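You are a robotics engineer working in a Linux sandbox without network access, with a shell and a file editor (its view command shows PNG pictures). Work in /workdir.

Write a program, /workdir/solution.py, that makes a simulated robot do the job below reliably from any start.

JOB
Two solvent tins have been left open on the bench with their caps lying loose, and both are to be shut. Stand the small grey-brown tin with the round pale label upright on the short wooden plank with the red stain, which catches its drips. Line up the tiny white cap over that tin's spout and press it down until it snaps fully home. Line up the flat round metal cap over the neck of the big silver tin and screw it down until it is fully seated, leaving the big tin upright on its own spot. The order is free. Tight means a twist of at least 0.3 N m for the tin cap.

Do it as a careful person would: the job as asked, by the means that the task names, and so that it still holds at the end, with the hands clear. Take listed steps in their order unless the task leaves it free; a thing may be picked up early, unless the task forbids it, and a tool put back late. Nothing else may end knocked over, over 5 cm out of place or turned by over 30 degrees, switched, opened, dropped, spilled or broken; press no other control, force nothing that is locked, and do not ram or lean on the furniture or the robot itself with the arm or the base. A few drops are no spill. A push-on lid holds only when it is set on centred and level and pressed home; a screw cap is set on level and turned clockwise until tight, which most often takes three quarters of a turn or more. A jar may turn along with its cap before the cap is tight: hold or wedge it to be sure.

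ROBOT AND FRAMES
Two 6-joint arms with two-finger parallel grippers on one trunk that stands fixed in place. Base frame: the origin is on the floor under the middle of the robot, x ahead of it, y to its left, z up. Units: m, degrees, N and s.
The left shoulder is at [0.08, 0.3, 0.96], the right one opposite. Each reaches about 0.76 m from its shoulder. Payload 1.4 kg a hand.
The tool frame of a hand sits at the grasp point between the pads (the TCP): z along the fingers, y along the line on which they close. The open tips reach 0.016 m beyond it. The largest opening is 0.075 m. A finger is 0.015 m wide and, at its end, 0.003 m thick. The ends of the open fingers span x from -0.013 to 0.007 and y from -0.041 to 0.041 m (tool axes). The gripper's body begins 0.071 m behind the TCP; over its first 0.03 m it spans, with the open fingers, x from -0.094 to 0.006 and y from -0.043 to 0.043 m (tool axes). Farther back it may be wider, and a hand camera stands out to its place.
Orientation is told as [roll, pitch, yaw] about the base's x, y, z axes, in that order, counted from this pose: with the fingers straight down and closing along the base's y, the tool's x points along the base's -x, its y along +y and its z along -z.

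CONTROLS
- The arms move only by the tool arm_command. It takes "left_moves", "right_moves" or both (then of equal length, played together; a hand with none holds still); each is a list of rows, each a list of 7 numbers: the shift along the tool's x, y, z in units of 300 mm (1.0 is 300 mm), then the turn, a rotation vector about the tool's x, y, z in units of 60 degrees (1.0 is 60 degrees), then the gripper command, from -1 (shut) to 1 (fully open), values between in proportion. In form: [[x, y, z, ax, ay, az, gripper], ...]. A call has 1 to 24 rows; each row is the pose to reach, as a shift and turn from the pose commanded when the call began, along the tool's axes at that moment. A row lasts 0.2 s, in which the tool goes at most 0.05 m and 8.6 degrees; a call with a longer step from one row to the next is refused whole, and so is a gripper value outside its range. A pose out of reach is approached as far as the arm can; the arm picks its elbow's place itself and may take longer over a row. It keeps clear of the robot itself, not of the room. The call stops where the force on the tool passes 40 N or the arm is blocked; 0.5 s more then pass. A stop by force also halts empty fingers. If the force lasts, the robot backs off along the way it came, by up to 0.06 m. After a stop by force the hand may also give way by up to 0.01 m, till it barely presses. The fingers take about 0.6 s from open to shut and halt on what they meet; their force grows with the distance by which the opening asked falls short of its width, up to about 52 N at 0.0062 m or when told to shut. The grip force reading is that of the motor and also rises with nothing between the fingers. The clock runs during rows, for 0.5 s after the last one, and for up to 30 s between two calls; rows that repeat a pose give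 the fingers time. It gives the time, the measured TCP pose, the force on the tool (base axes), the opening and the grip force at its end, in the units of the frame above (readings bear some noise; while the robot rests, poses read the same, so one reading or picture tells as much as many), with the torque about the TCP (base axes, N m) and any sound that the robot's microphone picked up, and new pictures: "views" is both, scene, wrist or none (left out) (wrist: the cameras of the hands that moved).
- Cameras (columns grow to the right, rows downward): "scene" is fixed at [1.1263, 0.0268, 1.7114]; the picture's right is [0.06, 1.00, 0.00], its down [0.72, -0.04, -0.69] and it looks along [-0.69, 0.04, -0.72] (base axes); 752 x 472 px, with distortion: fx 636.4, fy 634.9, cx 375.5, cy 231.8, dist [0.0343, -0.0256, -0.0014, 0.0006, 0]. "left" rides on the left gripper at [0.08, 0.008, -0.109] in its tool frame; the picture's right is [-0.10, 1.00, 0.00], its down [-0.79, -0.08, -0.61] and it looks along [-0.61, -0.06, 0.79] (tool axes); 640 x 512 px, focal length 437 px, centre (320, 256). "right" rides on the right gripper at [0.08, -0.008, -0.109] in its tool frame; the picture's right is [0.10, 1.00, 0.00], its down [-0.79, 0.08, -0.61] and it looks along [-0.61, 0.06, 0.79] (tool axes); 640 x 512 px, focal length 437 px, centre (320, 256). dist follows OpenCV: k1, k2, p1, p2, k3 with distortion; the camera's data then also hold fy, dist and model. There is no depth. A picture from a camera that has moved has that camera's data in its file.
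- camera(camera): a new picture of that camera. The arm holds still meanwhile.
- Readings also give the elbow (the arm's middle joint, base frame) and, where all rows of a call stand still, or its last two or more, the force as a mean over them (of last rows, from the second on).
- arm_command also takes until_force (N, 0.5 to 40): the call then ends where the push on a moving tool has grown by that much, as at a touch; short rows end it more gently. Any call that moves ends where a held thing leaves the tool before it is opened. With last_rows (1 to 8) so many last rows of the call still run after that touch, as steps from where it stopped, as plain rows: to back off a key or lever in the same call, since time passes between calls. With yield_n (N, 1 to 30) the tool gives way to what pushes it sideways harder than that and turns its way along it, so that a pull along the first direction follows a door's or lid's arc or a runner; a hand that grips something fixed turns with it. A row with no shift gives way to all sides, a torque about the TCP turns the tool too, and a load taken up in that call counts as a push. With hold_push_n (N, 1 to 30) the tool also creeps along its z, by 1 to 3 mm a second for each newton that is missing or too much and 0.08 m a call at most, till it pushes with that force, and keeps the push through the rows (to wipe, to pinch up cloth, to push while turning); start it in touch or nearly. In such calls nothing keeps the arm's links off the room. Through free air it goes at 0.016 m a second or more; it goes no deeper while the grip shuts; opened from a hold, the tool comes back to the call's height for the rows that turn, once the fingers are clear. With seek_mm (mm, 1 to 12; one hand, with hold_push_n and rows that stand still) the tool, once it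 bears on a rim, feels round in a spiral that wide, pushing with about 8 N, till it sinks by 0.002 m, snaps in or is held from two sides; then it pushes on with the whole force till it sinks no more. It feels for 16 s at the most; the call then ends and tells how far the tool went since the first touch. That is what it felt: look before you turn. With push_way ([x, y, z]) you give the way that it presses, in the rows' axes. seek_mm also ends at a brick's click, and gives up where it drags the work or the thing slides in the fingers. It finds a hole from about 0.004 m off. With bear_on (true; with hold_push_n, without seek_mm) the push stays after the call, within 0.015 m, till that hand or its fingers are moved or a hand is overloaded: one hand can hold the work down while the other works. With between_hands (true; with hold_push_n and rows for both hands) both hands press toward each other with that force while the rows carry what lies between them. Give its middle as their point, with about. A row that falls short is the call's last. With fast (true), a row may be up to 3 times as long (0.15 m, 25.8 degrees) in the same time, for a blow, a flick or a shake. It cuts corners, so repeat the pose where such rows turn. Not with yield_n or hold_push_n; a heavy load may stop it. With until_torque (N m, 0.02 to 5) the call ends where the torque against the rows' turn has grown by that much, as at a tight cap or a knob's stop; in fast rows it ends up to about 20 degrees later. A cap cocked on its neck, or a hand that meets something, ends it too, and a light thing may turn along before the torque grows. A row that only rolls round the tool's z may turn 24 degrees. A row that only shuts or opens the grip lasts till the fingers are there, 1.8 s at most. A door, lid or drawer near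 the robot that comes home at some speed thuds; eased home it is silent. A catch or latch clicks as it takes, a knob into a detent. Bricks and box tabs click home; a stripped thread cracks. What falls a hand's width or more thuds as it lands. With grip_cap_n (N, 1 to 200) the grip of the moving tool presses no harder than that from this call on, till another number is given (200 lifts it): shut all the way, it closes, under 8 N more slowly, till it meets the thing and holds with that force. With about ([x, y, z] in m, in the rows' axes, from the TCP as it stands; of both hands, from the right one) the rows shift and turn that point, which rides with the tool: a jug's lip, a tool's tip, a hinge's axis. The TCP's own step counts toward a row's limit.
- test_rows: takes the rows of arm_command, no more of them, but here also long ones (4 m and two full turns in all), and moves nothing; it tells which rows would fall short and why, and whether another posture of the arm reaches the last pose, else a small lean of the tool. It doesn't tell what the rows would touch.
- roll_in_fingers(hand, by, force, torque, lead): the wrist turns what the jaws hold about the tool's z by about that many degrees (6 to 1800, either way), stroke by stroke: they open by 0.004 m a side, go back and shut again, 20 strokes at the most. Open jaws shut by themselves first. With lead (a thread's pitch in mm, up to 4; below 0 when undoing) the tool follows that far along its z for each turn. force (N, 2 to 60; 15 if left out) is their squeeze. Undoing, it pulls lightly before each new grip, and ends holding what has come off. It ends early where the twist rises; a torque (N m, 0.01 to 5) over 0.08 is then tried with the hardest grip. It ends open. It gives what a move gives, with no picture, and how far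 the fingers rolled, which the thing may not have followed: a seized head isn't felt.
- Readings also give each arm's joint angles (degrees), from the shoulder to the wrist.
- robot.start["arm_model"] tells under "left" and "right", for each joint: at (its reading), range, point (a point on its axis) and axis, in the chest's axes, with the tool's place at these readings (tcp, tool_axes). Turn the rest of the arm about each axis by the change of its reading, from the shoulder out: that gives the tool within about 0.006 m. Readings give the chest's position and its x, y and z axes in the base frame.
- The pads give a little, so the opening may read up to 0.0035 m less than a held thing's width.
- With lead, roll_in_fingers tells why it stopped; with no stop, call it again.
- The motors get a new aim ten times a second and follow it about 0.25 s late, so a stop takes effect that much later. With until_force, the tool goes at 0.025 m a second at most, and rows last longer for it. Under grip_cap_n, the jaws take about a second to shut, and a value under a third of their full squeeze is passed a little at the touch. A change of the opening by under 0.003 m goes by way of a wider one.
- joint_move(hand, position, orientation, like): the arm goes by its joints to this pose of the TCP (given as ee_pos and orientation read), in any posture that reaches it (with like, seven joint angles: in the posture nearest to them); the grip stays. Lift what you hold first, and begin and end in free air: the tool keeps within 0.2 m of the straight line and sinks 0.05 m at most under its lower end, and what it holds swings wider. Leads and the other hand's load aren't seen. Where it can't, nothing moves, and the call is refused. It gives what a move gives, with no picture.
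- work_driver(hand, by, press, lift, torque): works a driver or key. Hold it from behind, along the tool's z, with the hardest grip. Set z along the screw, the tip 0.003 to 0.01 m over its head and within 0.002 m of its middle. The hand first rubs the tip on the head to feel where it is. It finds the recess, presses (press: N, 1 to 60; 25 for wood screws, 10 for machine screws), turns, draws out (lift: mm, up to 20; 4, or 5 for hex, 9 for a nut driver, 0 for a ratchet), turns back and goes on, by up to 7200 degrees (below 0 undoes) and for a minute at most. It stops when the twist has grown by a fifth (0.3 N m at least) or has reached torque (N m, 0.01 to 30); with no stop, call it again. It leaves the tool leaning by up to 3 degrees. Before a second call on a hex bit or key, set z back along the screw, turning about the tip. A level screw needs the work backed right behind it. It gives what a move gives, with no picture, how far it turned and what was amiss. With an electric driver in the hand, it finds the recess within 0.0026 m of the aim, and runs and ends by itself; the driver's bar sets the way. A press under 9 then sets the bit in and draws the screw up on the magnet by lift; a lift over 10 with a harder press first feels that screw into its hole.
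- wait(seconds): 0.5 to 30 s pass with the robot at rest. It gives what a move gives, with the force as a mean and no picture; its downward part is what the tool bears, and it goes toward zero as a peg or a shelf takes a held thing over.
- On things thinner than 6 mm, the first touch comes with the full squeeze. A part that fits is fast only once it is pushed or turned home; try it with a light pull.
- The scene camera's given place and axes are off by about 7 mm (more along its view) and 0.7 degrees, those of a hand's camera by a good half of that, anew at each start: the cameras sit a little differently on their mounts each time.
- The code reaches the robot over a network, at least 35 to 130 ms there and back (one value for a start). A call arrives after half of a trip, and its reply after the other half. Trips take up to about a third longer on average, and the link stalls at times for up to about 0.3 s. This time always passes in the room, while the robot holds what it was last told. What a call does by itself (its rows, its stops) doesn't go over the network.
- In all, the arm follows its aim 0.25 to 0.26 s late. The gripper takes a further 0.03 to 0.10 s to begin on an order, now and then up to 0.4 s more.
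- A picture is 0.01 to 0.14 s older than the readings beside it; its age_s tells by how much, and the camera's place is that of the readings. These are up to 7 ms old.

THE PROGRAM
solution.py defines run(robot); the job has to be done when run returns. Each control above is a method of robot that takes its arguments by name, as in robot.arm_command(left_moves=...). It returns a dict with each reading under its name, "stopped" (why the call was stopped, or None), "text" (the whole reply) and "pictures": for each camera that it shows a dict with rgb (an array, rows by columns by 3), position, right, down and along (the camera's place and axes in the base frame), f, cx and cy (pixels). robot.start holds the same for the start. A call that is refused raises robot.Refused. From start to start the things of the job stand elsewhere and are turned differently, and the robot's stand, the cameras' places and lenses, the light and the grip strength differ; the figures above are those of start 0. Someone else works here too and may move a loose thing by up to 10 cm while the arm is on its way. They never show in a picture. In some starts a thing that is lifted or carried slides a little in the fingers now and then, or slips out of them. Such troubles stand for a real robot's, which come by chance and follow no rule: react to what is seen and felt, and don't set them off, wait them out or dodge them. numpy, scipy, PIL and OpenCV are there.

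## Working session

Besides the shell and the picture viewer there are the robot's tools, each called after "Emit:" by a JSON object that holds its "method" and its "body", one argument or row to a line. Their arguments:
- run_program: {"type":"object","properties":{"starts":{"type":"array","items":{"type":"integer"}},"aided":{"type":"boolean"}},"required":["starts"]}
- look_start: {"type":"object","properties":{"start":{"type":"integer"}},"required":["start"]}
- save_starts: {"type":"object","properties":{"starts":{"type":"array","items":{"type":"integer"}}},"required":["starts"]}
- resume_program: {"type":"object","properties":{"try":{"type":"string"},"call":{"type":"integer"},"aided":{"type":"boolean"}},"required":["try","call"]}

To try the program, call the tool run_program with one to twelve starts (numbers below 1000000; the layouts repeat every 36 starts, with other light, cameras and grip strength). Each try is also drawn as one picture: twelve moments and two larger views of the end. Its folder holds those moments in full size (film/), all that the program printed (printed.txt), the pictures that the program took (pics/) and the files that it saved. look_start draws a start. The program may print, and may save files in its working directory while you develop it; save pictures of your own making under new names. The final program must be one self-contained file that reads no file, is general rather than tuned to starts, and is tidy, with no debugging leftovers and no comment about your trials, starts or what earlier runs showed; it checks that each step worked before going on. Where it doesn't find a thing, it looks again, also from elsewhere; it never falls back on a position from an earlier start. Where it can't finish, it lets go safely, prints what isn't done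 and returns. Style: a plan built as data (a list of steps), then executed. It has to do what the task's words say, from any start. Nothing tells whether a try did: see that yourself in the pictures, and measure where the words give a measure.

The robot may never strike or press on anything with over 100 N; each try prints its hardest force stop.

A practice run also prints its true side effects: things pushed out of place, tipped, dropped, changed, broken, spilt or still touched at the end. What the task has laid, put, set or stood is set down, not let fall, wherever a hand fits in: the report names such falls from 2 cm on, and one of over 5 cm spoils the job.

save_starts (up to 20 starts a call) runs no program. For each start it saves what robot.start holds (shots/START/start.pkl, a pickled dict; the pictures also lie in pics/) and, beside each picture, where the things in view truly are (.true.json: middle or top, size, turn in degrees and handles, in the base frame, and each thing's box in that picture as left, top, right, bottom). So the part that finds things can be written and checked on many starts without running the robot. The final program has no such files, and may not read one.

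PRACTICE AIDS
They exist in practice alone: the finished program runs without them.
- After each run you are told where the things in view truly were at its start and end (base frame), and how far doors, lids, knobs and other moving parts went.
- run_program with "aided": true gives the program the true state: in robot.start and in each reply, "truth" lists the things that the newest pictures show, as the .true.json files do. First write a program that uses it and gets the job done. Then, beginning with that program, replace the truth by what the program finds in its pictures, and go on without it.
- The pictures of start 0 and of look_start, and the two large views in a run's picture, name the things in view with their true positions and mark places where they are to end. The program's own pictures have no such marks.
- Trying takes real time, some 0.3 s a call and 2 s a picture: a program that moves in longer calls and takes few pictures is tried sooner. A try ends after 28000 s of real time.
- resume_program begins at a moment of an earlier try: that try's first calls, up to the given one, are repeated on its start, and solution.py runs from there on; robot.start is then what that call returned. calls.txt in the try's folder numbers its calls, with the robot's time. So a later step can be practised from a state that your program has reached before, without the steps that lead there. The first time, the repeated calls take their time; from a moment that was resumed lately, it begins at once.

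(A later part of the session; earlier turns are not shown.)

```bash
cd /workdir && cat src/d_shapes.py src/d_things.py
```

```text
# ---------------------------------------------------------------- shapes

class Box:
    def __init__(self, length, width, bottom, top):
        self.top, self.middle = top, np.array([0, 0, (bottom + top) / 2])
        self.half = np.array([length, width, top - bottom]) / 2
        samples = [(np.roll([run, a, b], axis), np.eye(3)[axis]) for axis in range(3) for a in (-1, 1) for b in (-1, 1)
                   for run in np.linspace(-0.85, 0.85, min(int(self.half[axis] / 0.004), 12))]
        self.points = self.middle + self.half * np.array([point for point, _ in samples])
        self.tangents = np.array([tangent for _, tangent in samples])

    def depth(self, points):
        """How far points lie inside."""
        return (self.half - np.abs(points - self.middle)).min(-1)

    def edges(self, eye):
        return self.points, self.tangents


class Round:
    def __init__(self, diameter, bottom, top, offset=0.0):
        self.top, self.middle = top, np.array([offset, 0, (bottom + top) / 2])
        self.radius, self.half_height = diameter / 2, (top - bottom) / 2

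    def depth(self, points):
        local = points - self.middle
        return np.minimum(self.radius - np.hypot(local[..., 0], local[..., 1]), self.half_height - np.abs(local[..., 2]))

    def edges(self, eye):
        to_eye = eye - self.middle
        graze = np.arccos(self.radius / np.hypot(*to_eye[:2]))
        angles = np.radians(bearing(to_eye)) + np.r_[np.tile(np.arange(0.5, 20) * np.pi / 10, 2), np.repeat([-graze, graze], 6)]
        heights = np.r_[np.repeat([-1, 1], 20), np.tile(np.linspace(-0.7, 0.7, 6), 2)]
        points = np.c_[self.radius * np.cos(angles), self.radius * np.sin(angles), self.half_height * heights]
        tangents = np.c_[-np.sin(angles), np.cos(angles), 0 * angles]
        tangents[40:] = UP
        return self.middle + points, tangents


class Thing:
    """Solid parts, placed by the middle of their foot and three axes."""

    def __init__(self, name, parts, place=np.zeros(3), axes=np.eye(3)):
        self.name, self.parts, self.place, self.axes = name, parts, np.array(place, float), axes
        self.support = 0.0  # the share of its outline that the pictures bear out

    def at(self, place, axes=None):
        return Thing(self.name, self.parts, place, self.axes if axes is None else axes)

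    def point(self, local):
        return self.place + np.asarray(local) @ self.axes.T

    def depth(self, points):
        local = (points - self.place) @ self.axes
        return np.max([part.depth(local) for part in self.parts], axis=0)

    def hides(self, points, eye, steps=0.0007 * 2.0 ** np.arange(8)):
        return (self.depth(points[:, None] + unit(eye - points)[:, None] * steps[:, None]) > 0.0001).any(1)

    def outline(self, eye):
        """Points and directions of the edges that can be seen from a place."""
        edges = [part.edges((eye - self.place) @ self.axes) for part in self.parts]
        points = self.point(np.vstack([points for points, _ in edges]))
        seen = ~self.hides(points, eye)
        return points[seen], np.vstack([tangents for _, tangents in edges])[seen] @ self.axes.T


def edge_table(view, points, tangents, reach):
    """For edge points in clear view: the points, their shift in pixels for a metre of movement,
    and how much the picture looks like an edge at each pixel across them."""
    pixels, depth = view.project(points)
    clear = view.clear(pixels) & (depth > 0.05)
    points, pixels, depth = points[clear], pixels[clear], depth[clear]
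    if not len(points):
        return points, points, np.zeros((0, 2 * reach + 1))
    along = unit(view.project(points + 0.001 * tangents[clear])[0] - pixels)
    across = along[:, ::-1] * [1, -1]
    grid = np.float32(pixels[:, None] + across[:, None] * np.arange(-reach, reach + 1)[:, None])
    slope = cv2.remap(view.slopes(), grid, None, cv2.INTER_LINEAR).reshape(len(points), -1, 2, 3)
    square = [(np.einsum("nk,nmkc->nmc", way, slope) ** 2).sum(-1) for way in (across, along)]
    rate = np.c_[across * view.f, -((pixels - view.centre) * across).sum(1)] / depth[:, None] @ view.axes.T
    return points, rate, np.sqrt(np.maximum(square[0] - 2 * square[1], 0))


def fit_pose(thing, views, freedom, reaches=(6, 4, 2, 2), spread=None):
    """Move a thing so that its outline lies on the edges in the pictures.
    `freedom` has a row for each way it may move: a shift, then a turn about its foot."""
    freedom = np.asarray(freedom, float)
    gone = np.zeros(len(freedom))
    prior = np.diag(np.broadcast_to(0.02 if spread is None else spread, len(freedom)) ** -2.0)
    for reach in reaches:
        rates, tables = [], []
        for view in views:
            points, rate, table = edge_table(view, *thing.outline(view.eye), reach + 1)
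            rates.append(np.c_[rate, np.cross(points - thing.place, rate)] @ freedom.T)
            tables.append(table)
        rate, table = np.vstack(rates), np.vstack(tables)
        before, middle, after = table[:, :-2], table[:, 1:-1], table[:, 2:]
        offsets = np.arange(-reach, reach + 1) + np.clip((after - before) / (2 * (2 * middle - before - after) + 1e-6), -1, 1)
        strength = (middle >= before) * (middle > after) * middle ** 2 / (middle ** 2 + 12 ** 2)
        change = np.zeros(len(freedom))
        for width in np.geomspace(reach, reach / 2.5, 6):
            miss = offsets - (rate @ change)[:, None]
            weight = strength * np.exp(-0.5 * (miss / width) ** 2)
            weight /= weight.sum(1, keepdims=True) + 0.3
            normal = (rate * weight.sum(1)[:, None]).T @ rate + prior
            change = np.linalg.solve(normal, rate.T @ (weight * offsets).sum(1) - prior @ gone)
        gone += change
        move = change @ freedom
        thing = thing.at(thing.place + move[:3], turn(move[3:]) @ thing.axes)
    thing.support = float(weight.sum() / max(len(weight), 20))
    return thing


def across_sight(view, point):
    """The level and the upright direction across the line of sight to a point."""
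    sight = unit(point - view.eye)
    level = unit(np.cross(UP, sight))
    return np.array([level, np.cross(sight, level)])


def match(thing, view, reach):
    """Shift a thing across the line of sight, by up to `reach`, to where its outline suits a picture best."""
    points, tangents = thing.outline(view.eye)
    pixels = view.project(points)[0]
    along = unit(view.project(points + 0.001 * tangents)[0] - pixels)
    centre, ways = points.mean(0), across_sight(view, points.mean(0))
    middle, depth = view.project(centre)
    if depth < 0.05 or not view.shows(middle):
        return thing.at(thing.place)
    steps = np.linspace(-reach, reach, 2 * int(reach * view.f / depth + 1) + 1)
    shifts = np.stack(np.meshgrid(steps, steps), -1).reshape(-1, 2) @ ways
    grid = np.float32(pixels[:, None] + view.project(centre + shifts)[0] - middle)
    slope = cv2.remap(view.slopes(), grid, None, cv2.INTER_LINEAR).reshape(len(points), -1, 2, 3)
    square = [(np.einsum("nk,nmkc->nmc", way, slope) ** 2).sum(-1) for way in (along[:, ::-1] * [1, -1], along)]
    strength, clear = np.maximum(square[0] - 2 * square[1], 0), view.clear(grid)
    score = (clear * strength / (strength + square[1] + 8 ** 2)).sum(0) / np.maximum(clear.sum(0), 16)
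    best = np.argmax(score * (1 - 0.15 * (shifts ** 2).sum(1) / reach ** 2))
    found = fit_pose(thing.at(thing.place + shifts[best]), [view], np.c_[ways, np.zeros((2, 3))], (2, 2), 0.001)
    found.support = float(score[best])
    return found


# ---------------------------------------------------------------- the things of the job

# Each tin's own x runs along its broad side; the big tin's neck lies toward +x.
BIG_TOP, NECK_TOP, NECK_OFFSET, NECK_WIDTH = 0.1755, 0.186, 0.025, 0.0255
SMALL_TOP, SPOUT_TOP, SPOUT_WIDTH = 0.1115, 0.1245, 0.008
PLANK_TOP = 0.02
THINGS = {thing.name: thing for thing in [
    Thing("big tin", [Box(0.095, 0.053, BIG_TOP - 0.003, BIG_TOP), Box(0.089, 0.047, 0.003, BIG_TOP - 0.002),
                      Box(0.095, 0.053, 0, 0.003), Round(NECK_WIDTH, BIG_TOP, NECK_TOP, NECK_OFFSET)]),
    Thing("small tin", [Box(0.046, 0.0295, SMALL_TOP - 0.003, SMALL_TOP), Box(0.042, 0.0255, 0, SMALL_TOP - 0.003),
                        Round(SPOUT_WIDTH, SMALL_TOP, SPOUT_TOP)]),
    Thing("plank", [Box(0.16, 0.07, 0, PLANK_TOP)]),
    Thing("metal cap", [Round(0.031, 0.0005, 0.0113)]),
    Thing("white cap", [Round(0.013, 0.0004, 0.0158)])]}
TIN_OF = {"white cap": "small tin", "metal cap": "big tin"}
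SEAT_HEIGHT = {"white cap": 0.0005, "metal cap": 0.003}  # of a cap's foot over its tin's top
SLIDE = np.eye(6)[[0, 1, 2]]
SLIDE_AND_SPIN = np.vstack([SLIDE, [0, 0, 0, 0, 0, 10]])
CELL = 0.0015
WORK_REGION = ((0.34, 0.88), (-0.5, 0.58))


def from_above(view, height, region):
    """A picture redrawn on a level plane, with x along its rows, and the cells that it covers."""
    (x0, x1), (y0, y1) = region
    size = int((x1 - x0) / CELL), int((y1 - y0) / CELL)
    lens = np.array([[view.f, 0, view.centre[0]], [0, view.f, view.centre[1]], [0, 0, 1]])
    warp = lens @ view.axes.T @ np.c_[[CELL, 0, 0], [0, CELL, 0], [x0, y0, height] - view.eye]
    plan = cv2.warpPerspective(cv2.GaussianBlur(view.rgb, (0, 0), 0.7), warp, size,
                               flags=cv2.WARP_INVERSE_MAP | cv2.INTER_LINEAR)
    seen = cv2.erode(cv2.warpPerspective(view.free, warp, size, flags=cv2.WARP_INVERSE_MAP), np.ones((5, 5)))
    ahead = np.add.outer(warp[2, 1] * np.arange(size[1]), warp[2, 0] * np.arange(size[0])) + warp[2, 2] > 0.05
    return plan, seen * (ahead & (view.eye[2] > height + 0.04))


def edge_plan(views, height, region):
    """Seen from above, the directions of the edges that all pictures agree on at one height."""
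    total, count = np.float32(0), np.float32(1)
    for view in views:
        plan, seen = from_above(view, height, region)
        dx, dy = (cv2.Scharr(plan, cv2.CV_32F, k, 1 - k, scale=1 / 32) for k in (1, 0))
        xx, yy, xy = (cv2.transform(square, np.ones((1, 3))) for square in (dx * dx, dy * dy, dx * dy))
        total = total + cv2.merge([xx - yy, 2 * xy]) * (seen / (xx + yy + 8 ** 2))[..., None]
        count = count + seen
    return total / count[..., None]


def bench_edge(views, height):
    """The x of the bench's front edge: where the dark floor ends in the pictures taken farthest out."""
    region, steps, count = ((0.25, 0.70), (-0.5, 0.5)), 0, 40
    for view in sorted(views, key=lambda view: -view.eye[0])[:len(views) // 3]:
        plan, seen = from_above(view, height, region)
        light, seen = np.log(plan[..., 0] + 20.0), seen[:, 8:] * seen[:, :-8]
        steps = steps + (np.clip(light[:, 8:] - light[:, :-8], -0.5, 0.5) * seen).sum(0)
        count = count + seen.sum(0)
    first = np.argmax(steps / count)
    line = edge_plan(views, height, region)[..., 0].mean(0)
    return region[0][0] + CELL * (first + np.argmax(line[first:first + 18]))


def top_outline(part, yaw):
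    """The rim of a part's top face as pairs of an edge direction and the points that have it."""
    if isinstance(part, Round):
        return [(angle, part.radius * np.array([heading(angle), -heading(angle)])) for angle in range(0, 180, 15)]
    ends = np.array([[side, run, 0] for side in (-1, 1) for run in np.linspace(-0.9, 0.9, 10)])
    return [(yaw, ends * part.half @ rz(yaw).T), (yaw + 90, ends[:, [1, 0, 2]] * part.half @ rz(yaw).T)]


def candidates(thing, views, foot, region, count):
    """The places where the top face of a thing standing at the height `foot` matches best."""
    part, pad = thing.parts[0], 64
    plan = cv2.GaussianBlur(edge_plan(views, foot + part.top, region), (0, 0), 0.7)
    rows, columns = plan.shape[:2]
    plan = cv2.copyMakeBorder(plan, pad, pad, pad, pad, cv2.BORDER_CONSTANT)
    best, best_yaw = np.full((rows, columns), -1, np.float32), np.zeros((rows, columns))
    for yaw in [0] if isinstance(part, Round) else np.arange(0, 180, 180 / int(part.half[0] / 0.002 + 10)):
        outline, score = top_outline(part, yaw), np.zeros((rows, columns), np.float32)
        for angle, points in outline:
            layer = cv2.transform(plan, heading(2 * angle)[None, :2] / len(outline) / len(points))
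            for column, row in np.int32(np.round(points[:, :2] / CELL)) + pad:
                score += layer[row:row + rows, column:column + columns]
        best_yaw[score > best] = yaw
        best = np.maximum(best, score)
    found = []
    for _ in range(count):
        _, score, _, (column, row) = cv2.minMaxLoc(best)
        found.append(thing.at([region[0][0] + column * CELL, region[1][0] + row * CELL, foot], rz(best_yaw[row, column])))
        found[-1].score = score
        cv2.circle(best, (column, row), 8, -1, -1)
    return found


def best_of(fits):
    return max(fits, key=lambda fit: fit.support)


def locate(name, views, foot, region):
    """The best fit of a thing standing at the height `foot` within a region."""
    thing = THINGS[name]
    freedom = SLIDE if isinstance(thing.parts[0], Round) else SLIDE_AND_SPIN
    return best_of(fit_pose(guess, views, freedom, spread=0.005) for guess in candidates(thing, views, foot, region, 4))


def around(thing, reach):
    return [(middle - reach, middle + reach) for middle in thing.place[:2]]


def mouth_of(tin):
    """A tin's neck or spout as a thing of its own, placed by the middle of its top."""
    part = tin.parts[-1]
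    return Thing("mouth", [Round(2 * part.radius, -2 * part.half_height, 0)],
                 tin.point([part.middle[0], 0, part.top]), tin.axes)


def seated(name, tin):
    """A cap where it sits on its tin."""
    return THINGS[name].at(tin.point([tin.parts[-1].middle[0], 0, tin.parts[0].top + SEAT_HEIGHT[name]]))


def find_things(views, bench):
    """Each thing that the pictures show, by its name."""
    found = {name: locate(name, views, bench, WORK_REGION) for name in THINGS}
    plank, tin = found["plank"], found["big tin"]

    def neck_support(tin):
        return max(fit_pose(part, views, SLIDE, (4, 2), 0.002).support for part in (mouth_of(tin), seated("metal cap", tin)))

    found["big tin"] = fit_pose(max(tin, tin.at(tin.place, rz(180) @ tin.axes), key=neck_support), views, SLIDE_AND_SPIN, (3, 2))
    found["small tin"] = best_of([found["small tin"], locate("small tin", views, bench + PLANK_TOP, around(plank, 0.09))])
    for name, tin_name in TIN_OF.items():
        found[name] = best_of([found[name], locate(name, views, bench + PLANK_TOP, around(plank, 0.09)),
                               fit_pose(seated(name, found[tin_name]), views, SLIDE, (4, 2, 2), 0.003)])
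    return {name: thing for name, thing in found.items() if thing.support > 0.3}
```

```bash
cd /workdir && cat src/e_arm.py src/f_survey.py
```

```text
# ---------------------------------------------------------------- moving the arms

STIFFNESS = np.array([80.0, 80.0, 80.0, 10.0, 10.0, 10.0])  # N m per radian of lag at each joint
FRICTION_LAG = np.array([0.2, 0.6, 0.35, 0.42, 0.3, 0.3])  # degrees that a moving joint trails its command
STILL = np.array([0.04, 0.05, 0.05, 0.08, 0.1, 0.1])  # changes of a joint too small to ask for
GREATEST_LAG = 10.3
NO_JOINTS = np.zeros(6, bool)
WIDEST = 0.075


class Trouble(Exception):
    """A step did not go as planned."""


def between(start, end, share):
    """The pose at a share of the straight way between two poses."""
    return (start[0] + share * (end[0] - start[0]),
            turn(share * np.radians(turn_of(end[1] @ start[1].T))) @ start[1])


def row_count(start, end):
    """How many rows the way between two poses takes at nearly the highest speed."""
    return max(np.linalg.norm(end[0] - start[0]) / 0.033, np.linalg.norm(turn_of(end[1] @ start[1].T)) / 6.5)


def straight(start, end, speed):
    count = int(row_count(start, end) / speed) + 1
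    return [between(start, end, (k + 1) / count) for k in range(count)]


def told_camera(picture):
    axes = np.array([picture["right"], picture["down"], picture["along"]]).T
    return np.array(picture["position"]), Rotation.from_matrix(axes).as_matrix()


class Arm:
    """One arm, told where to go in true poses. Its commands lead the joints by the lag learnt for each direction."""

    def __init__(self, rig, hand):
        self.rig, self.hand = rig, hand
        self.q, self.slack = np.zeros(6), np.zeros(6)
        self.read(rig.robot.start)
        self.command, self.grip, self.held = self.q, 1.0, None
        self.way = np.ones(6, int)
        self.lag = np.array([-FRICTION_LAG, FRICTION_LAG])
        self.goal = self.pose()
        place, axes = forward(hand, self.q)[:2]
        eye, eye_axes = told_camera(rig.robot.start["pictures"][hand])
        self.told_mount = (place - eye) @ eye_axes, eye_axes.T @ axes

    def read(self, reply):
        roll, pitch, yaw = reply[self.hand + "_orientation"]
        self.set_joints(reply[self.hand + "_ee_pos"], rz(yaw) @ ry(pitch) @ rx(roll) @ FINGERS_DOWN)
        self.opening = reply[self.hand + "_grip_width"]
        self.twist = reply[self.hand + "_wrist_torque"][2]
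        self.posture = reply[self.hand + "_joint angles"]

    def set_joints(self, place, axes):
        q = inverse(self.hand, place, axes)
        self.q, self.slack = q, np.clip(self.slack + (q - self.q) / np.maximum(BACKLASH, 0.07), -1, 1)

    def pose(self):
        return self.rig.calibration.true_pose(self.hand, self.q, self.slack)

    def joints_for(self, pose):
        return self.rig.calibration.joints_for(self.hand, pose)

    def pressing(self, q, force):
        """The lag at each joint with which the fingertips press down with a force, as far as the wrist bears it."""
        place, axes = forward(self.hand, q)[:2]
        lag = -np.degrees(force * jacobian(self.hand, q, place + axes @ TIP)[2] / STIFFNESS)
        return lag / max(1.0, np.abs(lag).max() / GREATEST_LAG)

    def commands(self, path, speed, force=0.0):
        """A command for each row along a list of true poses."""
        wanted = [self.joints_for(pose) for pose in path]
        if min(margin(q) for q in wanted) < -3:
            raise Trouble(f"the {self.hand} arm does not reach there")
        here = self.q - BACKLASH * self.slack
        last_moved, commands = here, []
        for start, end in zip([here] + wanted, wanted):
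            length = max(row_count(forward(self.hand, start), forward(self.hand, end)), np.abs(end - start).max() / 6)
            for q in np.linspace(start, end, int(length / speed) + 2)[1:]:
                moving = np.abs(q - last_moved) > STILL
                self.way, last_moved = np.where(moving, q > last_moved, self.way), np.where(moving, q, last_moved)
                lead = BACKLASH * (2 * self.way - 1) + self.lag[self.way, range(6)]
                commands.append(q + lead + (self.pressing(q, force) if force else 0))
        self.goal = path[-1]
        return commands

    def rows(self, commands):
        place, axes = forward(self.hand, self.command)[:2]
        poses = [forward(self.hand, q)[:2] for q in commands]
        return [np.r_[(to - place) @ axes / 0.3, turn_of(axes.T @ to_axes) / 60, self.grip].tolist()
                for to, to_axes in poses]

    def follow(self, path, speed=0.5, free=True, force=0.0, keep=NO_JOINTS):
        """Go through true poses, pressing down with `force` and leaving the joints in `keep` as they are.
        After a move that meets nothing, the lag of the joints is learnt."""
        before = self.joints_for(self.pose())
        self.rig.play({self: [np.where(keep, self.command, q) for q in self.commands(path, speed, force)]})
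        if free and not force:
            moved = (np.abs(self.joints_for(self.goal) - before) > STILL) & ~keep
            lag = np.clip(self.command - self.q, -2.5 * FRICTION_LAG, 2.5 * FRICTION_LAG)
            self.lag[self.way, range(6)] += 0.3 * moved * (lag - self.lag[self.way, range(6)])

    def line(self, place, axes=None, speed=0.5, **how):
        end = np.asarray(place, float), self.goal[1] if axes is None else axes
        self.follow(straight(self.goal, end, speed), 2 * speed, **how)

    def shift(self, by, speed=0.5, **how):
        self.line(self.goal[0] + by, speed=speed, **how)

    def settle(self, across=0.0015, height=0.0015):
        for _ in range(3):
            miss = self.pose()[0] - self.goal[0]
            if np.hypot(*miss[:2]) < across and abs(miss[2]) < height:
                break
            self.follow([self.goal])

    def open_to(self, width):
        self.grip = 2 * min(width, WIDEST) / WIDEST - 1
        self.rig.play({self: [self.command]})

    def shut(self, force):
        self.grip = -1.0
        self.rig.play({self: [self.command] * 4}, grip_cap_n=force)

    def carried(self):
        """The thing in the hand, where it is now."""
        place, axes = self.pose()
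        return self.held.at(place + axes @ self.held.place, axes @ self.held.axes)

    def hold(self, thing):
        place, axes = self.pose()
        self.held = thing.at((thing.place - place) @ axes, axes.T @ thing.axes)

    def look(self):
        picture = self.rig.robot.camera(camera=self.hand)["pictures"][self.hand]
        eye, eye_axes = told_camera(picture)
        self.set_joints(eye + eye_axes @ self.told_mount[0], eye_axes @ self.told_mount[1])
        view = View(self.hand, picture, self.q, self.slack, self.opening)
        self.rig.calibration.register(view)
        return view

    def anchor(self, q):
        """Go to joint angles by a call that names the pose outright, so that the command is known again."""
        place, axes = forward(self.hand, q)[:2]
        self.command = q
        self.rig.call(self.rig.robot.joint_move, hand=self.hand, position=place.tolist(), like=self.posture,
                      orientation=Rotation.from_matrix(axes @ FINGERS_DOWN).as_euler("xyz", degrees=True).tolist())
        self.goal = self.pose()


class Rig:
    """The robot with its two arms."""

    def __init__(self, robot):
        self.robot = robot
        self.calibration = Calibration()
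        self.sounds = []
        self.arms = {hand: Arm(self, hand) for hand in SIDE}

    def call(self, control, **arguments):
        reply = control(**arguments)
        for arm in self.arms.values():
            arm.read(reply)
        self.sounds += [line for line in reply["text"].splitlines() if line.startswith("heard")]
        return reply

    def play(self, commands, **options):
        """Run commands on one arm or on both at once, with rows put in where a step would be too long."""
        paths = {}
        for arm, path in commands.items():
            paths[arm] = [q for start, end in zip([arm.command] + path, path) for q in np.linspace(
                start, end, int(0.8 * row_count(forward(arm.hand, start), forward(arm.hand, end))) + 2)[1:]]
        length = max(len(path) for path in paths.values())
        for first in range(0, length, 24):
            parts = {arm: (path + path[-1:] * length)[first:min(first + 24, length)] for arm, path in paths.items()}
            moves = {arm.hand + "_moves": arm.rows(part) for arm, part in parts.items()}
            for arm, part in parts.items():
                arm.command = part[-1]
            stopped = self.call(self.robot.arm_command, views="none", **moves, **options)["stopped"]
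            if stopped:
                for arm in paths:
                    arm.command, arm.goal = arm.q, arm.pose()
                raise Trouble(f"a move was stopped: {stopped}")


# ---------------------------------------------------------------- the room

# Poses of the left hand (x, y, z, yaw, pitch, roll); the right hand mirrors them.
REST = (0.30, 0.32, 1.10, 0, 30, 0)
SURVEY = np.array([(0.36, 0.33, 1.07, -40, 50, -30), (0.37, 0.31, 1.07, -35, 35, -80), (0.38, 0.13, 1.15, -65, 40, -80),
                   (0.46, 0.21, 1.14, 0, 35, -60), (0.29, 0.15, 1.14, 5, 40, 0), (0.43, 0.22, 1.14, 25, 50, 80),
                   (0.54, 0.13, 1.19, -30, 50, 80), (0.49, 0.20, 1.20, -20, 40, 80), (0.46, 0.40, 1.16, -20, 50, 80)])
ELSEWHERE = np.array([-0.02, 0.04, 0.01, 12, 0, 0])

# The hand as balls in the tool frame (x, y, z, radius); a finger's y counts from its pad.
FINGER_BALLS = np.array([[x, y, z, radius] for xs, y, z, radius in [
    ((0.002, -0.009), 0.0015, 0.012, 0.004), ((-0.001, -0.015), 0.003, 0.0, 0.008),
    ((-0.005, -0.028), 0.004, -0.02, 0.012), ((-0.01, -0.05), 0.004, -0.045, 0.017)] for x in xs])
BODY_BALLS = np.array([[x, y, -0.085, 0.028] for x in (-0.02, -0.07) for y in (-0.022, 0.022)] + [
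    [-0.044, 0, -0.125, 0.047], [-0.044, 0, -0.17, 0.045], [0.04, 0, -0.115, 0.022], [0.085, 0, -0.116, 0.027]])
DETOURS = [None, (0.0, 0.05), (0.06, 0.0), (0.05, 0.08), (0.03, 0.2), (0.14, 0.12), (0.1, 0.25)]  # back, up


def mirrored(hand, x, y, z, yaw, pitch, roll):
    side = SIDE[hand]
    return np.array([x, side * y, z]), aim(side * yaw, pitch, side * roll)


def outward(arm, point):
    """The bearing of a point from an arm's root."""
    return bearing(point - arm_root(arm.hand))


def balls_of(arm, pose, opening):
    """Centres and radii of the balls that stand for an arm, and which of them are fingers or load."""
    tips = [(FINGER_BALLS + [0, opening / 2, 0, 0]) * [1, side, 1, 1] for side in (-1, 1)]
    if arm.held is not None:
        tips += [np.r_[arm.held.point([0, 0, height]), 0.027] for height in np.arange(0.027, arm.held.parts[0].top, 0.03)]
    balls = np.vstack(tips + [BODY_BALLS])
    joints = forward(arm.hand, inverse(arm.hand, *pose))[2]
    links = np.vstack([np.linspace(joints[2], joints[3], 6), (joints[3] + joints[4]) / 2])
    centres = np.vstack([pose[0] + balls[:, :3] @ pose[1].T, links])
    return centres, np.r_[balls[:, 3], [0.042] * len(links)], np.arange(len(centres)) < len(balls) - len(BODY_BALLS)


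class Room:
    """What is known of the bench and the things on it, and how the arms get about among them."""

    def __init__(self, robot):
        self.rig = Rig(robot)
        self.arms = list(self.rig.arms.values())
        self.things = {}
        self.bench = self.edge = None

    def other(self, arm):
        return self.arms[arm is self.arms[0]]

    def gap(self, arm, pose, opening=None, near=()):
        """The least clearance of an arm in a pose. Its fingers may touch what `near` names."""
        centres, radii, fingers = balls_of(arm, pose, arm.opening if opening is None else opening)
        gaps = {name: -thing.depth(centres) for name, thing in self.things.items()}
        gaps["bench"] = np.maximum(self.edge - centres[:, 0], centres[:, 2] - self.bench)
        other = self.other(arm)
        other_centres, other_radii, _ = balls_of(other, other.goal, other.opening)
        gaps["arm"] = (np.linalg.norm(centres[:, None] - other_centres, axis=2) - other_radii).min(1)
        return min((gap - radii)[~fingers if name in near else slice(None)].min() for name, gap in gaps.items())

    def allows(self, arm, pose, opening=None, near=(), gap=0.006, spare=4):
        """Whether an arm reaches a pose with degrees to spare at each joint, and clear of the room."""
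        return margin(arm.joints_for(pose)) > spare and self.gap(arm, pose, opening, near) > gap

    def travel(self, arm, goal, speed=0.8):
        """Go to a pose by the shortest clear way out of a few; a load is carried in straight lines."""
        start = arm.goal

        def detour(pose, step):
            if step is None:
                return []
            place = pose[0] - step[0] * heading(outward(arm, pose[0])) + step[1] * UP
            return [(np.minimum(place, [1, 1, self.bench + 0.27]), pose[1])]

        def leg(first, last):
            if arm.held is not None:
                return straight(first, last, 0.6)
            count = len(straight(first, last, 0.6))
            return [self.rig.calibration.true_pose(arm.hand, q, 0.0)
                    for q in np.linspace(arm.joints_for(first), arm.joints_for(last), count + 1)[1:]]

        ends = [(pose[0], self.gap(arm, pose)) for pose in (start, goal)]

        def clear(pose):
            needed = min([0.025] + [min(gap, 0.5 * gap) + 0.15 * np.linalg.norm(pose[0] - place) for place, gap in ends])
            return self.allows(arm, pose, gap=needed - 0.001, spare=-2)

        ways = [[start] + detour(start, leave) + detour(goal, arrive) + [goal] for leave, arrive in product(DETOURS, repeat=2)]
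        for way in sorted(ways, key=lambda way: np.linalg.norm(np.diff([place for place, _ in way], axis=0), axis=1).sum()):
            if all(clear(pose) for pose in way[1:-1]):
                path = [pose for first, last in zip(way, way[1:]) for pose in leg(first, last)]
                if all(clear(pose) for pose in path):
                    return arm.follow(path, speed if arm.held is None else 0.5)
        raise Trouble(f"the {arm.hand} arm has no clear way")

    def rest(self, arm):
        pose = mirrored(arm.hand, *REST)
        if np.linalg.norm(arm.pose()[0] - pose[0]) > 0.03:
            self.travel(arm, pose)
            arm.anchor(arm.command)
        if arm.grip < 1 and arm.held is None:
            arm.open_to(WIDEST)

    def raise_arms(self):
        for arm in self.arms:
            arm.shift([-0.02, 0, 0.12], 0.7, free=False)
            arm.anchor(inverse(arm.hand, *mirrored(arm.hand, *REST)))

    def survey(self, poses):
        """Pictures from both hands along a tour of poses above the bench."""
        views = []
        for pose in list(poses) + [REST]:
            self.rig.play({arm: arm.commands([mirrored(arm.hand, *pose)] * 2, 1.0) for arm in self.arms})
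            if pose is not REST:
                views += [arm.look() for arm in self.arms]
        return views

    def look_round(self):
        """Find all the things; where one is missing, look again from elsewhere."""
        views = []
        for arm in self.arms:
            self.rest(arm)
        for poses in SURVEY, SURVEY + ELSEWHERE:
            views += self.survey(poses)
            if self.bench is None and self.rig.calibration.fit(views):
                self.bench = self.rig.calibration.bench
                self.edge = bench_edge(views, self.bench)
                for arm in self.arms:
                    arm.goal = arm.pose()
            if self.bench is not None:
                self.things = find_things(views, self.bench)
            if len(self.things) == len(THINGS):
                break

    def confirm(self, arm, name):
        """Look whether a thing is still in its place, and take over its sideways shift."""
        view, thing = self.unhidden(arm.look()), self.things[name]
        seen = match(thing, view, 0.005)
        if seen.support < 0.25:
            raise Trouble(f"the {name} is not where it was seen")
        level = across_sight(view, thing.place)[0]
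        shift = level * (level @ (seen.place - thing.place))
        self.things[name] = thing.at(thing.place + shift)
        return shift

    def unhidden(self, view, loads=True):
        """A picture without what the other hand's nearer finger, or a thing in a hand, hides."""
        solids = []
        for arm in self.arms:
            place, axes = arm.pose()
            if arm.hand != view.hand:
                side = np.sign((view.eye - place) @ axes[:, 1])
                solids += [place + part @ axes.T for part in finger_parts(arm.opening, side)]
            if loads and arm.held is not None:
                solids.append(arm.carried().outline(view.eye)[0])
        return view.behind([corners for corners in solids if view.project(corners)[1].min() > 0.02])

    def watch(self, arm, point, sideways):
        """Bring a hand's camera close to a point, to see it as nearly along `sideways` as it can."""
        offset, mount = self.rig.calibration.mount(arm.hand)
        side = SIDE[arm.hand]
        level = bearing(-sideways * np.sign(sideways[1]) * side)
        places = product((0, 12, 24, 36, 48, 60), (0.21, 0.24, 0.27, 0.3, 0.34, 0.38, 0.43, 0.5), (14, 24))
        for askew, distance, dip in sorted(places, key=lambda p: p[1] / np.cos(np.radians(p[0])) + 0.002 * p[2]):
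            axes = rz(level + side * askew) @ ry(dip)
            eye, upside_down = point - distance * axes[:, 0], axes[:, [1, 2, 0]]
            sight = np.linspace(eye, point - 0.08 * axes[:, 0], 20)
            if any(thing.depth(sight).max() > -0.015 for thing in self.things.values()):
                continue
            for roll, (pan, tilt) in product((0, -45, 45, -80, 80), ((0, 15), (16, 15), (-16, 15), (0, 3))):
                tool = upside_down @ rz(side * roll) @ ry(pan) @ rx(-tilt) @ mount.T
                if self.allows(arm, (eye - tool @ offset, tool), gap=0.025):
                    return self.travel(arm, (eye - tool @ offset, tool))
        raise Trouble(f"the {arm.hand} hand finds no place to watch from")
```

```bash
cd /workdir && cat src/g_grip.py src/h_steps.py src/i_main.py
```

```text
# ---------------------------------------------------------------- taking hold and letting go

PAD = np.array([0.002, 0.0, 0.010])  # a point well inside the pads, next to their lowest corner
Grip = namedtuple("Grip", "width opening force")
GRIPS = {"white cap": Grip(0.013, 0.04, 25), "metal cap": Grip(0.031, 0.055, 40),
         "small tin": Grip(0.044, WIDEST, 25), "big tin": Grip(0.049, WIDEST, 40)}
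CAP_PINCH = {"white cap": 0.005, "metal cap": 0.0035}  # height of the fingertips over a cap's foot


def pinch(point, yaw, pitch):
    """The tool pose with the fingertips as low as a point and the pads on the upright line through it."""
    axes = aim(yaw, pitch)
    return point - np.r_[(axes @ PAD)[:2], (axes @ TIP)[2]], axes


def moved(pose, by):
    return pose[0] + by, pose[1]


def yaw_of(pose):
    return bearing(pose[1][:, 1]) - 90


def standoff(room, pose):
    """Where a hand stands before it moves in on a pose: above it at the bench, else behind it."""
    low = pose[0][2] < room.bench + 0.045
    return moved(pose, (0.045 if low else 0.008) * UP - (0.025 if low else 0.055) * heading(yaw_of(pose)))


def can_take(room, arm, pose, name, near=(), spare=4):
    opening = GRIPS[name].opening
    return (room.allows(arm, pose, opening, (name, *near), spare=spare)
            and room.allows(arm, standoff(room, pose), opening, (name,), spare=spare - 2))


def move_in(room, arm, name, pose):
    """Bring the open fingers round a thing, looking on the way whether it is still there."""
    arm.open_to(GRIPS[name].opening)
    room.travel(arm, standoff(room, pose))
    pose = moved(pose, room.confirm(arm, name))
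    away = standoff(room, pose)[0] - pose[0]
    arm.line(pose[0] + (0.02 * UP if away[2] > 0.02 else 0.55 * away), speed=0.4)
    pose = moved(pose, room.confirm(arm, name))
    arm.line(*pose, speed=0.2)
    arm.settle()


def grasp(arm, name):
    arm.shut(GRIPS[name].force)
    if abs(arm.opening + 0.001 - GRIPS[name].width) > 0.005:
        raise Trouble(f"the fingers missed the {name}")


def pick_up(room, arm, name, pose):
    move_in(room, arm, name, pose)
    grasp(arm, name)
    thing, (place, axes) = room.things.pop(name), arm.pose()
    arm.hold(thing.at(thing.place - axes[:, 1] * (axes[:, 1] @ (thing.place - place))))
    arm.taken_at = arm.goal
    arm.shift(0.03 * UP, 0.25)


def release(room, arm, opening):
    """Open the fingers and draw them back."""
    if arm.held is not None:
        room.things[arm.held.name], arm.held = arm.carried(), None
    arm.open_to(opening)
    arm.line(standoff(room, arm.goal)[0], speed=0.25, free=False)


def set_down(room, arm, pose):
    room.travel(arm, moved(pose, 0.015 * UP))
    arm.settle(0.003, 0.003)
    arm.line(pose[0] - 0.003 * UP, speed=0.1, free=False)
    release(room, arm, GRIPS[arm.held.name].opening)


def let_go(room):
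    """After trouble: set down what a hand still carries, and free both hands."""
    for arm in room.arms:
        if arm.held is not None and arm.opening < 0.004:
            arm.held = None
        if arm.held is not None:
            arm.shift(0.02 * UP, 0.25, free=False)
            set_down(room, arm, arm.taken_at)
        elif np.linalg.norm(arm.pose()[0] - mirrored(arm.hand, *REST)[0]) > 0.03:
            arm.follow([arm.goal], free=False)
            release(room, arm, arm.opening + 0.025)


# ---------------------------------------------------------------- setting a cap on

HOVER = 0.004  # from a cap's foot to the mouth while they are lined up
SWINGING_JOINTS = np.array([True, False, False, False, True, False])
YAWS = (0, 10, -10, 20, -20, 30, -30)


def on_tin(job, name):
    """Whether a cap sits over its tin's mouth."""
    if name not in job.things or TIN_OF[name] not in job.things:
        return False
    miss = job.things[name].place - mouth_of(job.things[TIN_OF[name]]).place
    return np.hypot(*miss[:2]) < 0.005 and -0.017 < miss[2] < -0.003


def choose_cap_grip(job, name):
    """A hand and a pose that take a cap from where it lies and hold it level over its tin."""
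    point, top = job.things[name].place + CAP_PINCH[name] * UP, mouth_of(job.things[TIN_OF[name]]).place
    for pitch in range(40, 80, 3):
        for arm in sorted(job.arms, key=lambda arm: np.linalg.norm(top - arm_root(arm.hand))):
            if job.allows(arm, pinch(top + 0.018 * UP, outward(arm, top), pitch), 0.03, (TIN_OF[name],)):
                for yaw in YAWS:
                    pose = pinch(point, outward(arm, point) + yaw, pitch)
                    if can_take(job, arm, pose, name, ["bench", "plank"]):
                        return arm, pose
    raise Trouble(f"no hand can take the {name} to its tin")


def cap_offset(job, arm):
    """From the top of the mouth to the foot of the held cap, as the two hands' cameras see it."""
    cap, ways, offsets = arm.carried(), [], []
    tin = job.things[TIN_OF[cap.name]]
    for watcher in job.arms:
        view = watcher.look()
        top = match(Thing(tin.name, [tin.parts[0], tin.parts[-1]], tin.place, tin.axes), job.unhidden(view), 0.006)
        mouth = match(mouth_of(top), job.unhidden(view), 0.001)
        seen = match(cap, job.unhidden(view, loads=False), 0.005)
        if top.support < 0.2 or seen.support < 0.2:
            raise Trouble(f"the {tin.name if top.support < 0.2 else cap.name} is not where it should be")
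        ways.append(across_sight(view, mouth.place))
        offsets.append(ways[-1] @ (seen.place - mouth.place))
    return np.linalg.lstsq(np.vstack(ways), np.hstack(offsets), rcond=None)[0]


def line_up(arm, offset):
    """Take an offset out, coming down on the new place from above. The joints that swing the arm stick and slip,
    so a small sideways shift is made by rolling the hand."""
    place, axes = arm.goal
    shift, sideways, keep = HOVER * UP - offset, axes[:, 1], NO_JOINTS
    roll = -(shift @ sideways) / (arm.held.place[0] + TCP_FROM_WRIST[0])
    if abs(np.arcsin(sideways[2])) + abs(roll) < 0.045:
        rolled, keep = turn(-roll * axes[:, 2]) @ axes, SWINGING_JOINTS
        place, axes = place + (rolled - axes) @ TCP_FROM_WRIST, rolled
        shift = shift - sideways * (shift @ sideways)
    else:
        level = aim(yaw_of(arm.goal), np.degrees(np.arccos(-axes[2, 2])))
        place, axes = place + (axes - level) @ arm.held.place, level
    arm.line(place + shift + 0.005 * UP, axes, 0.15, keep=keep)
    arm.shift(-0.005 * UP, 0.08, keep=SWINGING_JOINTS)


def set_cap_on(job, name):
    """Take a cap, line it up over its tin's mouth and lower it until it has sunk over the mouth."""
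    arm, pose = choose_cap_grip(job, name)
    pick_up(job, arm, name, pose)
    top = mouth_of(job.things[TIN_OF[name]]).place
    axes = rz(outward(arm, top) - yaw_of(pose)) @ pose[1]
    over = top + 0.011 * UP - axes @ arm.held.place, axes
    job.travel(arm, moved(over, -0.04 * heading(yaw_of(over))))
    job.watch(job.other(arm), top, axes[:, 1])
    job.confirm(job.other(arm), TIN_OF[name])
    arm.line(*over, speed=0.3)
    offset = cap_offset(job, arm)
    for attempt in range(14):
        line_up(arm, offset)
        offset = cap_offset(job, arm)
        if np.hypot(*offset[:2]) > 0.0007 + 0.0001 * attempt:
            continue
        touch = arm.pose()[0][2] - offset[2]
        arm.shift(-(offset[2] + 0.009) * UP, 0.07, free=False, keep=SWINGING_JOINTS)
        if arm.pose()[0][2] < touch - 0.0033:
            return arm
        arm.shift((HOVER + 0.009) * UP, 0.15, keep=SWINGING_JOINTS)
        offset = cap_offset(job, arm)
    raise Trouble(f"the {name} does not go over the mouth")


def leave_on_tin(job, arm, name):
    """Stop pressing, let go of a cap on its tin and look that it is there."""
    arm.follow([arm.goal], free=False)
    arm.held, job.things[name] = None, seated(name, job.things[TIN_OF[name]])
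    release(job, arm, GRIPS[name].opening)
    job.confirm(arm, name)


def cap_poses(job, arm, name, pitch, yaws):
    """Those of some yaws at which a hand can work on a cap that sits on its tin, each with its pose."""
    point = job.things[name].place + CAP_PINCH[name] * UP
    poses = {yaw: pinch(point, outward(arm, point) + yaw, pitch) for yaw in yaws}
    return {yaw: pose for yaw, pose in poses.items() if can_take(job, arm, pose, name, [TIN_OF[name]])}


def snap_white_cap(job):
    name = "white cap"
    if on_tin(job, name):
        choices = [(arm, pose) for pitch in range(35, 85, 5) for arm in job.arms
                   for pose in cap_poses(job, arm, name, pitch, [0]).values()]
        if not choices:
            raise Trouble("no hand reaches the white cap")
        arm, pose = choices[0]
        move_in(job, arm, name, pose)
        grasp(arm, name)
    else:
        arm = set_cap_on(job, name)
        arm.shift(-0.004 * UP, 0.07, free=False, keep=SWINGING_JOINTS)
    job.rig.sounds.clear()
    for force in range(3, 19, 2):
        arm.follow([arm.goal], force=force, keep=SWINGING_JOINTS)
        if job.snapped:
            break
        job.snapped = any("snap" in sound or "click" in sound for sound in job.rig.sounds)
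    leave_on_tin(job, arm, name)
    if not job.snapped:
        raise Trouble("the white cap did not snap")


def set_metal_cap_on(job):
    arm = set_cap_on(job, "metal cap")
    arm.follow([arm.goal], force=3, keep=SWINGING_JOINTS)
    leave_on_tin(job, arm, "metal cap")


# ---------------------------------------------------------------- the small tin and the plank

def tin_on_plank(job):
    if "small tin" not in job.things or "plank" not in job.things:
        return False
    plank = job.things["plank"]
    return (np.abs((job.things["small tin"].place - plank.point([0, 0, PLANK_TOP])) @ plank.axes) < [0.03, 0.012, 0.006]).all()


def poses_on_plank(job, arm, pose, foot):
    """Poses that stand a tin, whose foot is at `foot` while the hand is in `pose`, on the middle of the plank."""
    middle = job.things["plank"].point([0, 0, PLANK_TOP])
    for yaw in YAWS:
        swing = rz(outward(arm, middle) + yaw - yaw_of(pose))
        there = middle + swing @ (pose[0] - foot), swing @ pose[1]
        if all(job.allows(arm, moved(there, up * UP), WIDEST, ["plank", "small tin"]) for up in (0, 0.015)):
            yield there


def choose_tin_grip(job):
    tin = job.things["small tin"]
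    for skew_by, height, pitch, arm in product((0, 10, 20), (0.06, 0.08, 0.097), range(45, 95, 5), job.arms):
        off = wrap(bearing(tin.axes[:, 1]) - outward(arm, tin.place), 180)
        yaw = outward(arm, tin.place) + off - np.clip(off, -skew_by, skew_by)
        pose = pinch(tin.place + height * UP + 0.005 * heading(yaw), yaw, pitch)
        if (can_take(job, arm, pose, "small tin") and job.allows(arm, moved(pose, 0.03 * UP), WIDEST, ["small tin", "white cap"])
                and next(poses_on_plank(job, arm, pose, tin.place), None)):
            return arm, pose
    raise Trouble("no hand can take the small tin to the plank")


def stand_tin_on_plank(job):
    arm, pose = choose_tin_grip(job)
    capped, helper = on_tin(job, "white cap"), job.other(arm)
    pick_up(job, arm, "small tin", pose)
    if capped:
        del job.things["white cap"]
    pose = next(poses_on_plank(job, arm, arm.goal, arm.goal[0] + arm.goal[1] @ arm.held.place), None)
    if pose is None:
        raise Trouble("the plank is out of reach")
    job.travel(arm, moved(pose, 0.015 * UP))
    job.watch(helper, job.things["plank"].place + 0.05 * UP, pose[1][:, 1])
    job.confirm(helper, "plank")
    set_down(job, arm, pose)
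    job.confirm(helper, "small tin")
    if capped:
        job.things["white cap"] = seated("white cap", job.things["small tin"])


# ---------------------------------------------------------------- screwing

SNUG, TIGHT = 0.24, 0.65  # twists as the wrist reads them, its own friction included
TIN_WEIGHT = 5.0  # taken off the bench while the big tin is slid


def choose_stroke(job, arm):
    """The pitch and the first and last yaw of a wide clockwise stroke on the metal cap."""
    strokes = []
    for pitch in range(40, 90, 5):
        yaws = cap_poses(job, arm, "metal cap", pitch, range(-45, 50, 5))
        for first in yaws:
            last = next(yaw for yaw in range(first, -60, -5) if yaw - 5 not in yaws)
            strokes.append((first - last - 0.8 * pitch, pitch, first, last))
    if not strokes or max(strokes)[2] - max(strokes)[3] < 20:
        raise Trouble(f"the {arm.hand} hand has no room to turn the metal cap")
    return max(strokes)[1:]


def screw(job, arm, twist, press):
    """Turn the metal cap clockwise, stroke by stroke, until it resists with a twist."""
    name = "metal cap"
    pitch, first, last = choose_stroke(job, arm)

    def pose(yaw):
        point = job.things[name].place + CAP_PINCH[name] * UP
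        return pinch(point, outward(arm, point) + yaw, pitch)

    move_in(job, arm, name, pose(first))
    for _ in range(int(720 / (first - last))):
        grasp(arm, name)
        yaw = first
        while yaw > last and arm.twist < twist:
            yaw = max(yaw - (10 if arm.twist < SNUG else 4), last)
            arm.line(*pose(yaw), speed=0.6, force=press)
        done = arm.twist >= twist
        arm.follow([(arm.goal[0], arm.goal[1])], free=False)
        if done:
            return release(job, arm, GRIPS[name].opening)
        arm.open_to(GRIPS[name].opening)
        arm.follow([pose(back) for back in np.linspace(last, first, 16)], 0.9)
        job.confirm(arm, name)
        arm.line(*pose(first))
    raise Trouble("the metal cap turns without getting tight")


def holding_pose(job, arm, tin, spare=4):
    """A pose in which a hand pinches the end of the big tin's body, or None."""
    for skew_by, height, pitch, end in product((0, 10), (0.125, 0.11), (60, 70, 78, 85), (-1, 1)):
        off = wrap(bearing(-end * tin.axes[:, 0]) - outward(arm, tin.place))
        yaw = outward(arm, tin.place) + off - np.clip(off, -skew_by, skew_by)
        pose = pinch(tin.point([0.024 * end, 0, height]), yaw, pitch)
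        if can_take(job, arm, pose, "big tin", spare=spare):
            return pose
    return None


def slide_big_tin(job, arm, there):
    """Slide the big tin by its cap, with most of its weight in the hand."""
    name, tin = "metal cap", job.things["big tin"]
    point = job.things[name].place + CAP_PINCH[name] * UP
    end_point, swing = there.point((point - tin.place) @ tin.axes), wrap(bearing(there.axes[:, 0]) - bearing(tin.axes[:, 0]))
    for pitch, yaw in product(range(45, 90, 5), YAWS):
        yaw += outward(arm, point)
        start, end = pinch(point, yaw, pitch), pinch(end_point, yaw + swing, pitch)
        if can_take(job, arm, start, name, ["big tin"], 7) and margin(arm.joints_for(end)) > 7:
            break
    else:
        raise Trouble("the big tin cannot be slid there")
    move_in(job, arm, name, start)
    grasp(arm, name)
    arm.follow([moved(start, 0.002 * UP)], force=-TIN_WEIGHT)
    arm.line(*moved(end, 0.002 * UP), speed=0.15, force=-TIN_WEIGHT)
    arm.follow([end], free=False)
    job.things.update({"big tin": there, name: seated(name, there)})
    release(job, arm, GRIPS[name].opening)
    job.look_round()


def two_handed_spot(job, holder):
    """The nearest place for the big tin at which the other hand can hold it."""
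    tin = job.things["big tin"]
    others = [thing for name, thing in job.things.items() if name not in ("big tin", "metal cap")]
    for distance, swing, veer in product(np.arange(0.02, 0.2, 0.02), (0, 15, 25), (0, 25, 50)):
        place = tin.place - distance * heading(outward(holder, tin.place) - SIDE[holder.hand] * veer)
        there = tin.at(place, rz(SIDE[holder.hand] * swing) @ tin.axes)
        way = np.linspace(tin.place, place, 8) + 0.005 * UP
        if place[0] > job.edge + 0.075 and all(thing.depth(way).max() < -0.065 for thing in others):
            job.things["big tin"] = there
            pose = holding_pose(job, holder, there, 9)
            job.things["big tin"] = tin
            if pose is not None:
                return there
    raise Trouble("there is no place where the big tin can be held")


def turning_arm(job):
    return min(job.arms, key=lambda arm: np.linalg.norm(job.things["metal cap"].place - arm_root(arm.hand)))


def tighten_metal_cap(job):
    arm = turning_arm(job)
    holder = job.other(arm)
    if holding_pose(job, holder, job.things["big tin"]) is None:
        screw(job, arm, SNUG, 8)
        job.look_round()
        slide_big_tin(job, arm, two_handed_spot(job, holder))
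    pose = holding_pose(job, holder, job.things["big tin"])
    if pose is None:
        raise Trouble("the big tin cannot be held")
    move_in(job, holder, "big tin", pose)
    grasp(holder, "big tin")
    screw(job, arm, TIGHT, 4)
    job.tight = True
    release(job, holder, WIDEST)


def tin_on_its_spot(job):
    if "big tin" not in job.things:
        return False
    tin = job.things["big tin"]
    return (np.linalg.norm(tin.place - job.spot.place) < 0.012
            and abs(wrap(bearing(tin.axes[:, 0]) - bearing(job.spot.axes[:, 0]))) < 10)


def return_big_tin(job):
    slide_big_tin(job, turning_arm(job), job.spot)


# ---------------------------------------------------------------- the plan

class Job(Room):
    """The room, with what has been heard and felt of the work so far."""

    def __init__(self, robot):
        super().__init__(robot)
        self.snapped = self.tight = False
        self.spot = None


def seen(*names):
    return lambda job: all(name in job.things for name in names)


def white_cap_home(job):
    return job.snapped and on_tin(job, "white cap")


def metal_cap_on(job):
    return on_tin(job, "metal cap")


def metal_cap_tight(job):
    return job.tight and metal_cap_on(job)


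Step = namedtuple("Step", "name ready action done")
PLAN = [
    Step("press the white cap home on the small tin", seen("white cap", "small tin"), snap_white_cap, white_cap_home),
    Step("stand the small tin on the plank", seen("small tin", "plank"), stand_tin_on_plank, tin_on_plank),
    Step("set the metal cap on the big tin's neck", seen("metal cap", "big tin"), set_metal_cap_on, metal_cap_on),
    Step("screw the metal cap tight", metal_cap_on, tighten_metal_cap, metal_cap_tight),
    Step("leave the big tin on its own spot", metal_cap_on, return_big_tin, tin_on_its_spot),
]
ATTEMPTS = 3


def carry_out(job):
    attempts, checked = Counter(), True
    while True:
        step = next((step for step in PLAN if attempts[step] < ATTEMPTS and step.ready(job) and not step.done(job)), None)
        if step is None and checked:
            return
        if step is not None:
            attempts[step] += 1
            try:
                step.action(job)
                for arm in job.arms:
                    job.rest(arm)
                checked = False
                continue
            except Trouble as trouble:
                print(f"Trouble with '{step.name}': {trouble}.")
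                let_go(job)
        job.look_round()
        checked = True


def run(robot):
    job = Job(robot)
    job.raise_arms()
    job.look_round()
    job.spot = job.things.get("big tin")
    carry_out(job)
    for step in PLAN:
        if not step.done(job):
            print(f"Not done: {step.name}.")
```

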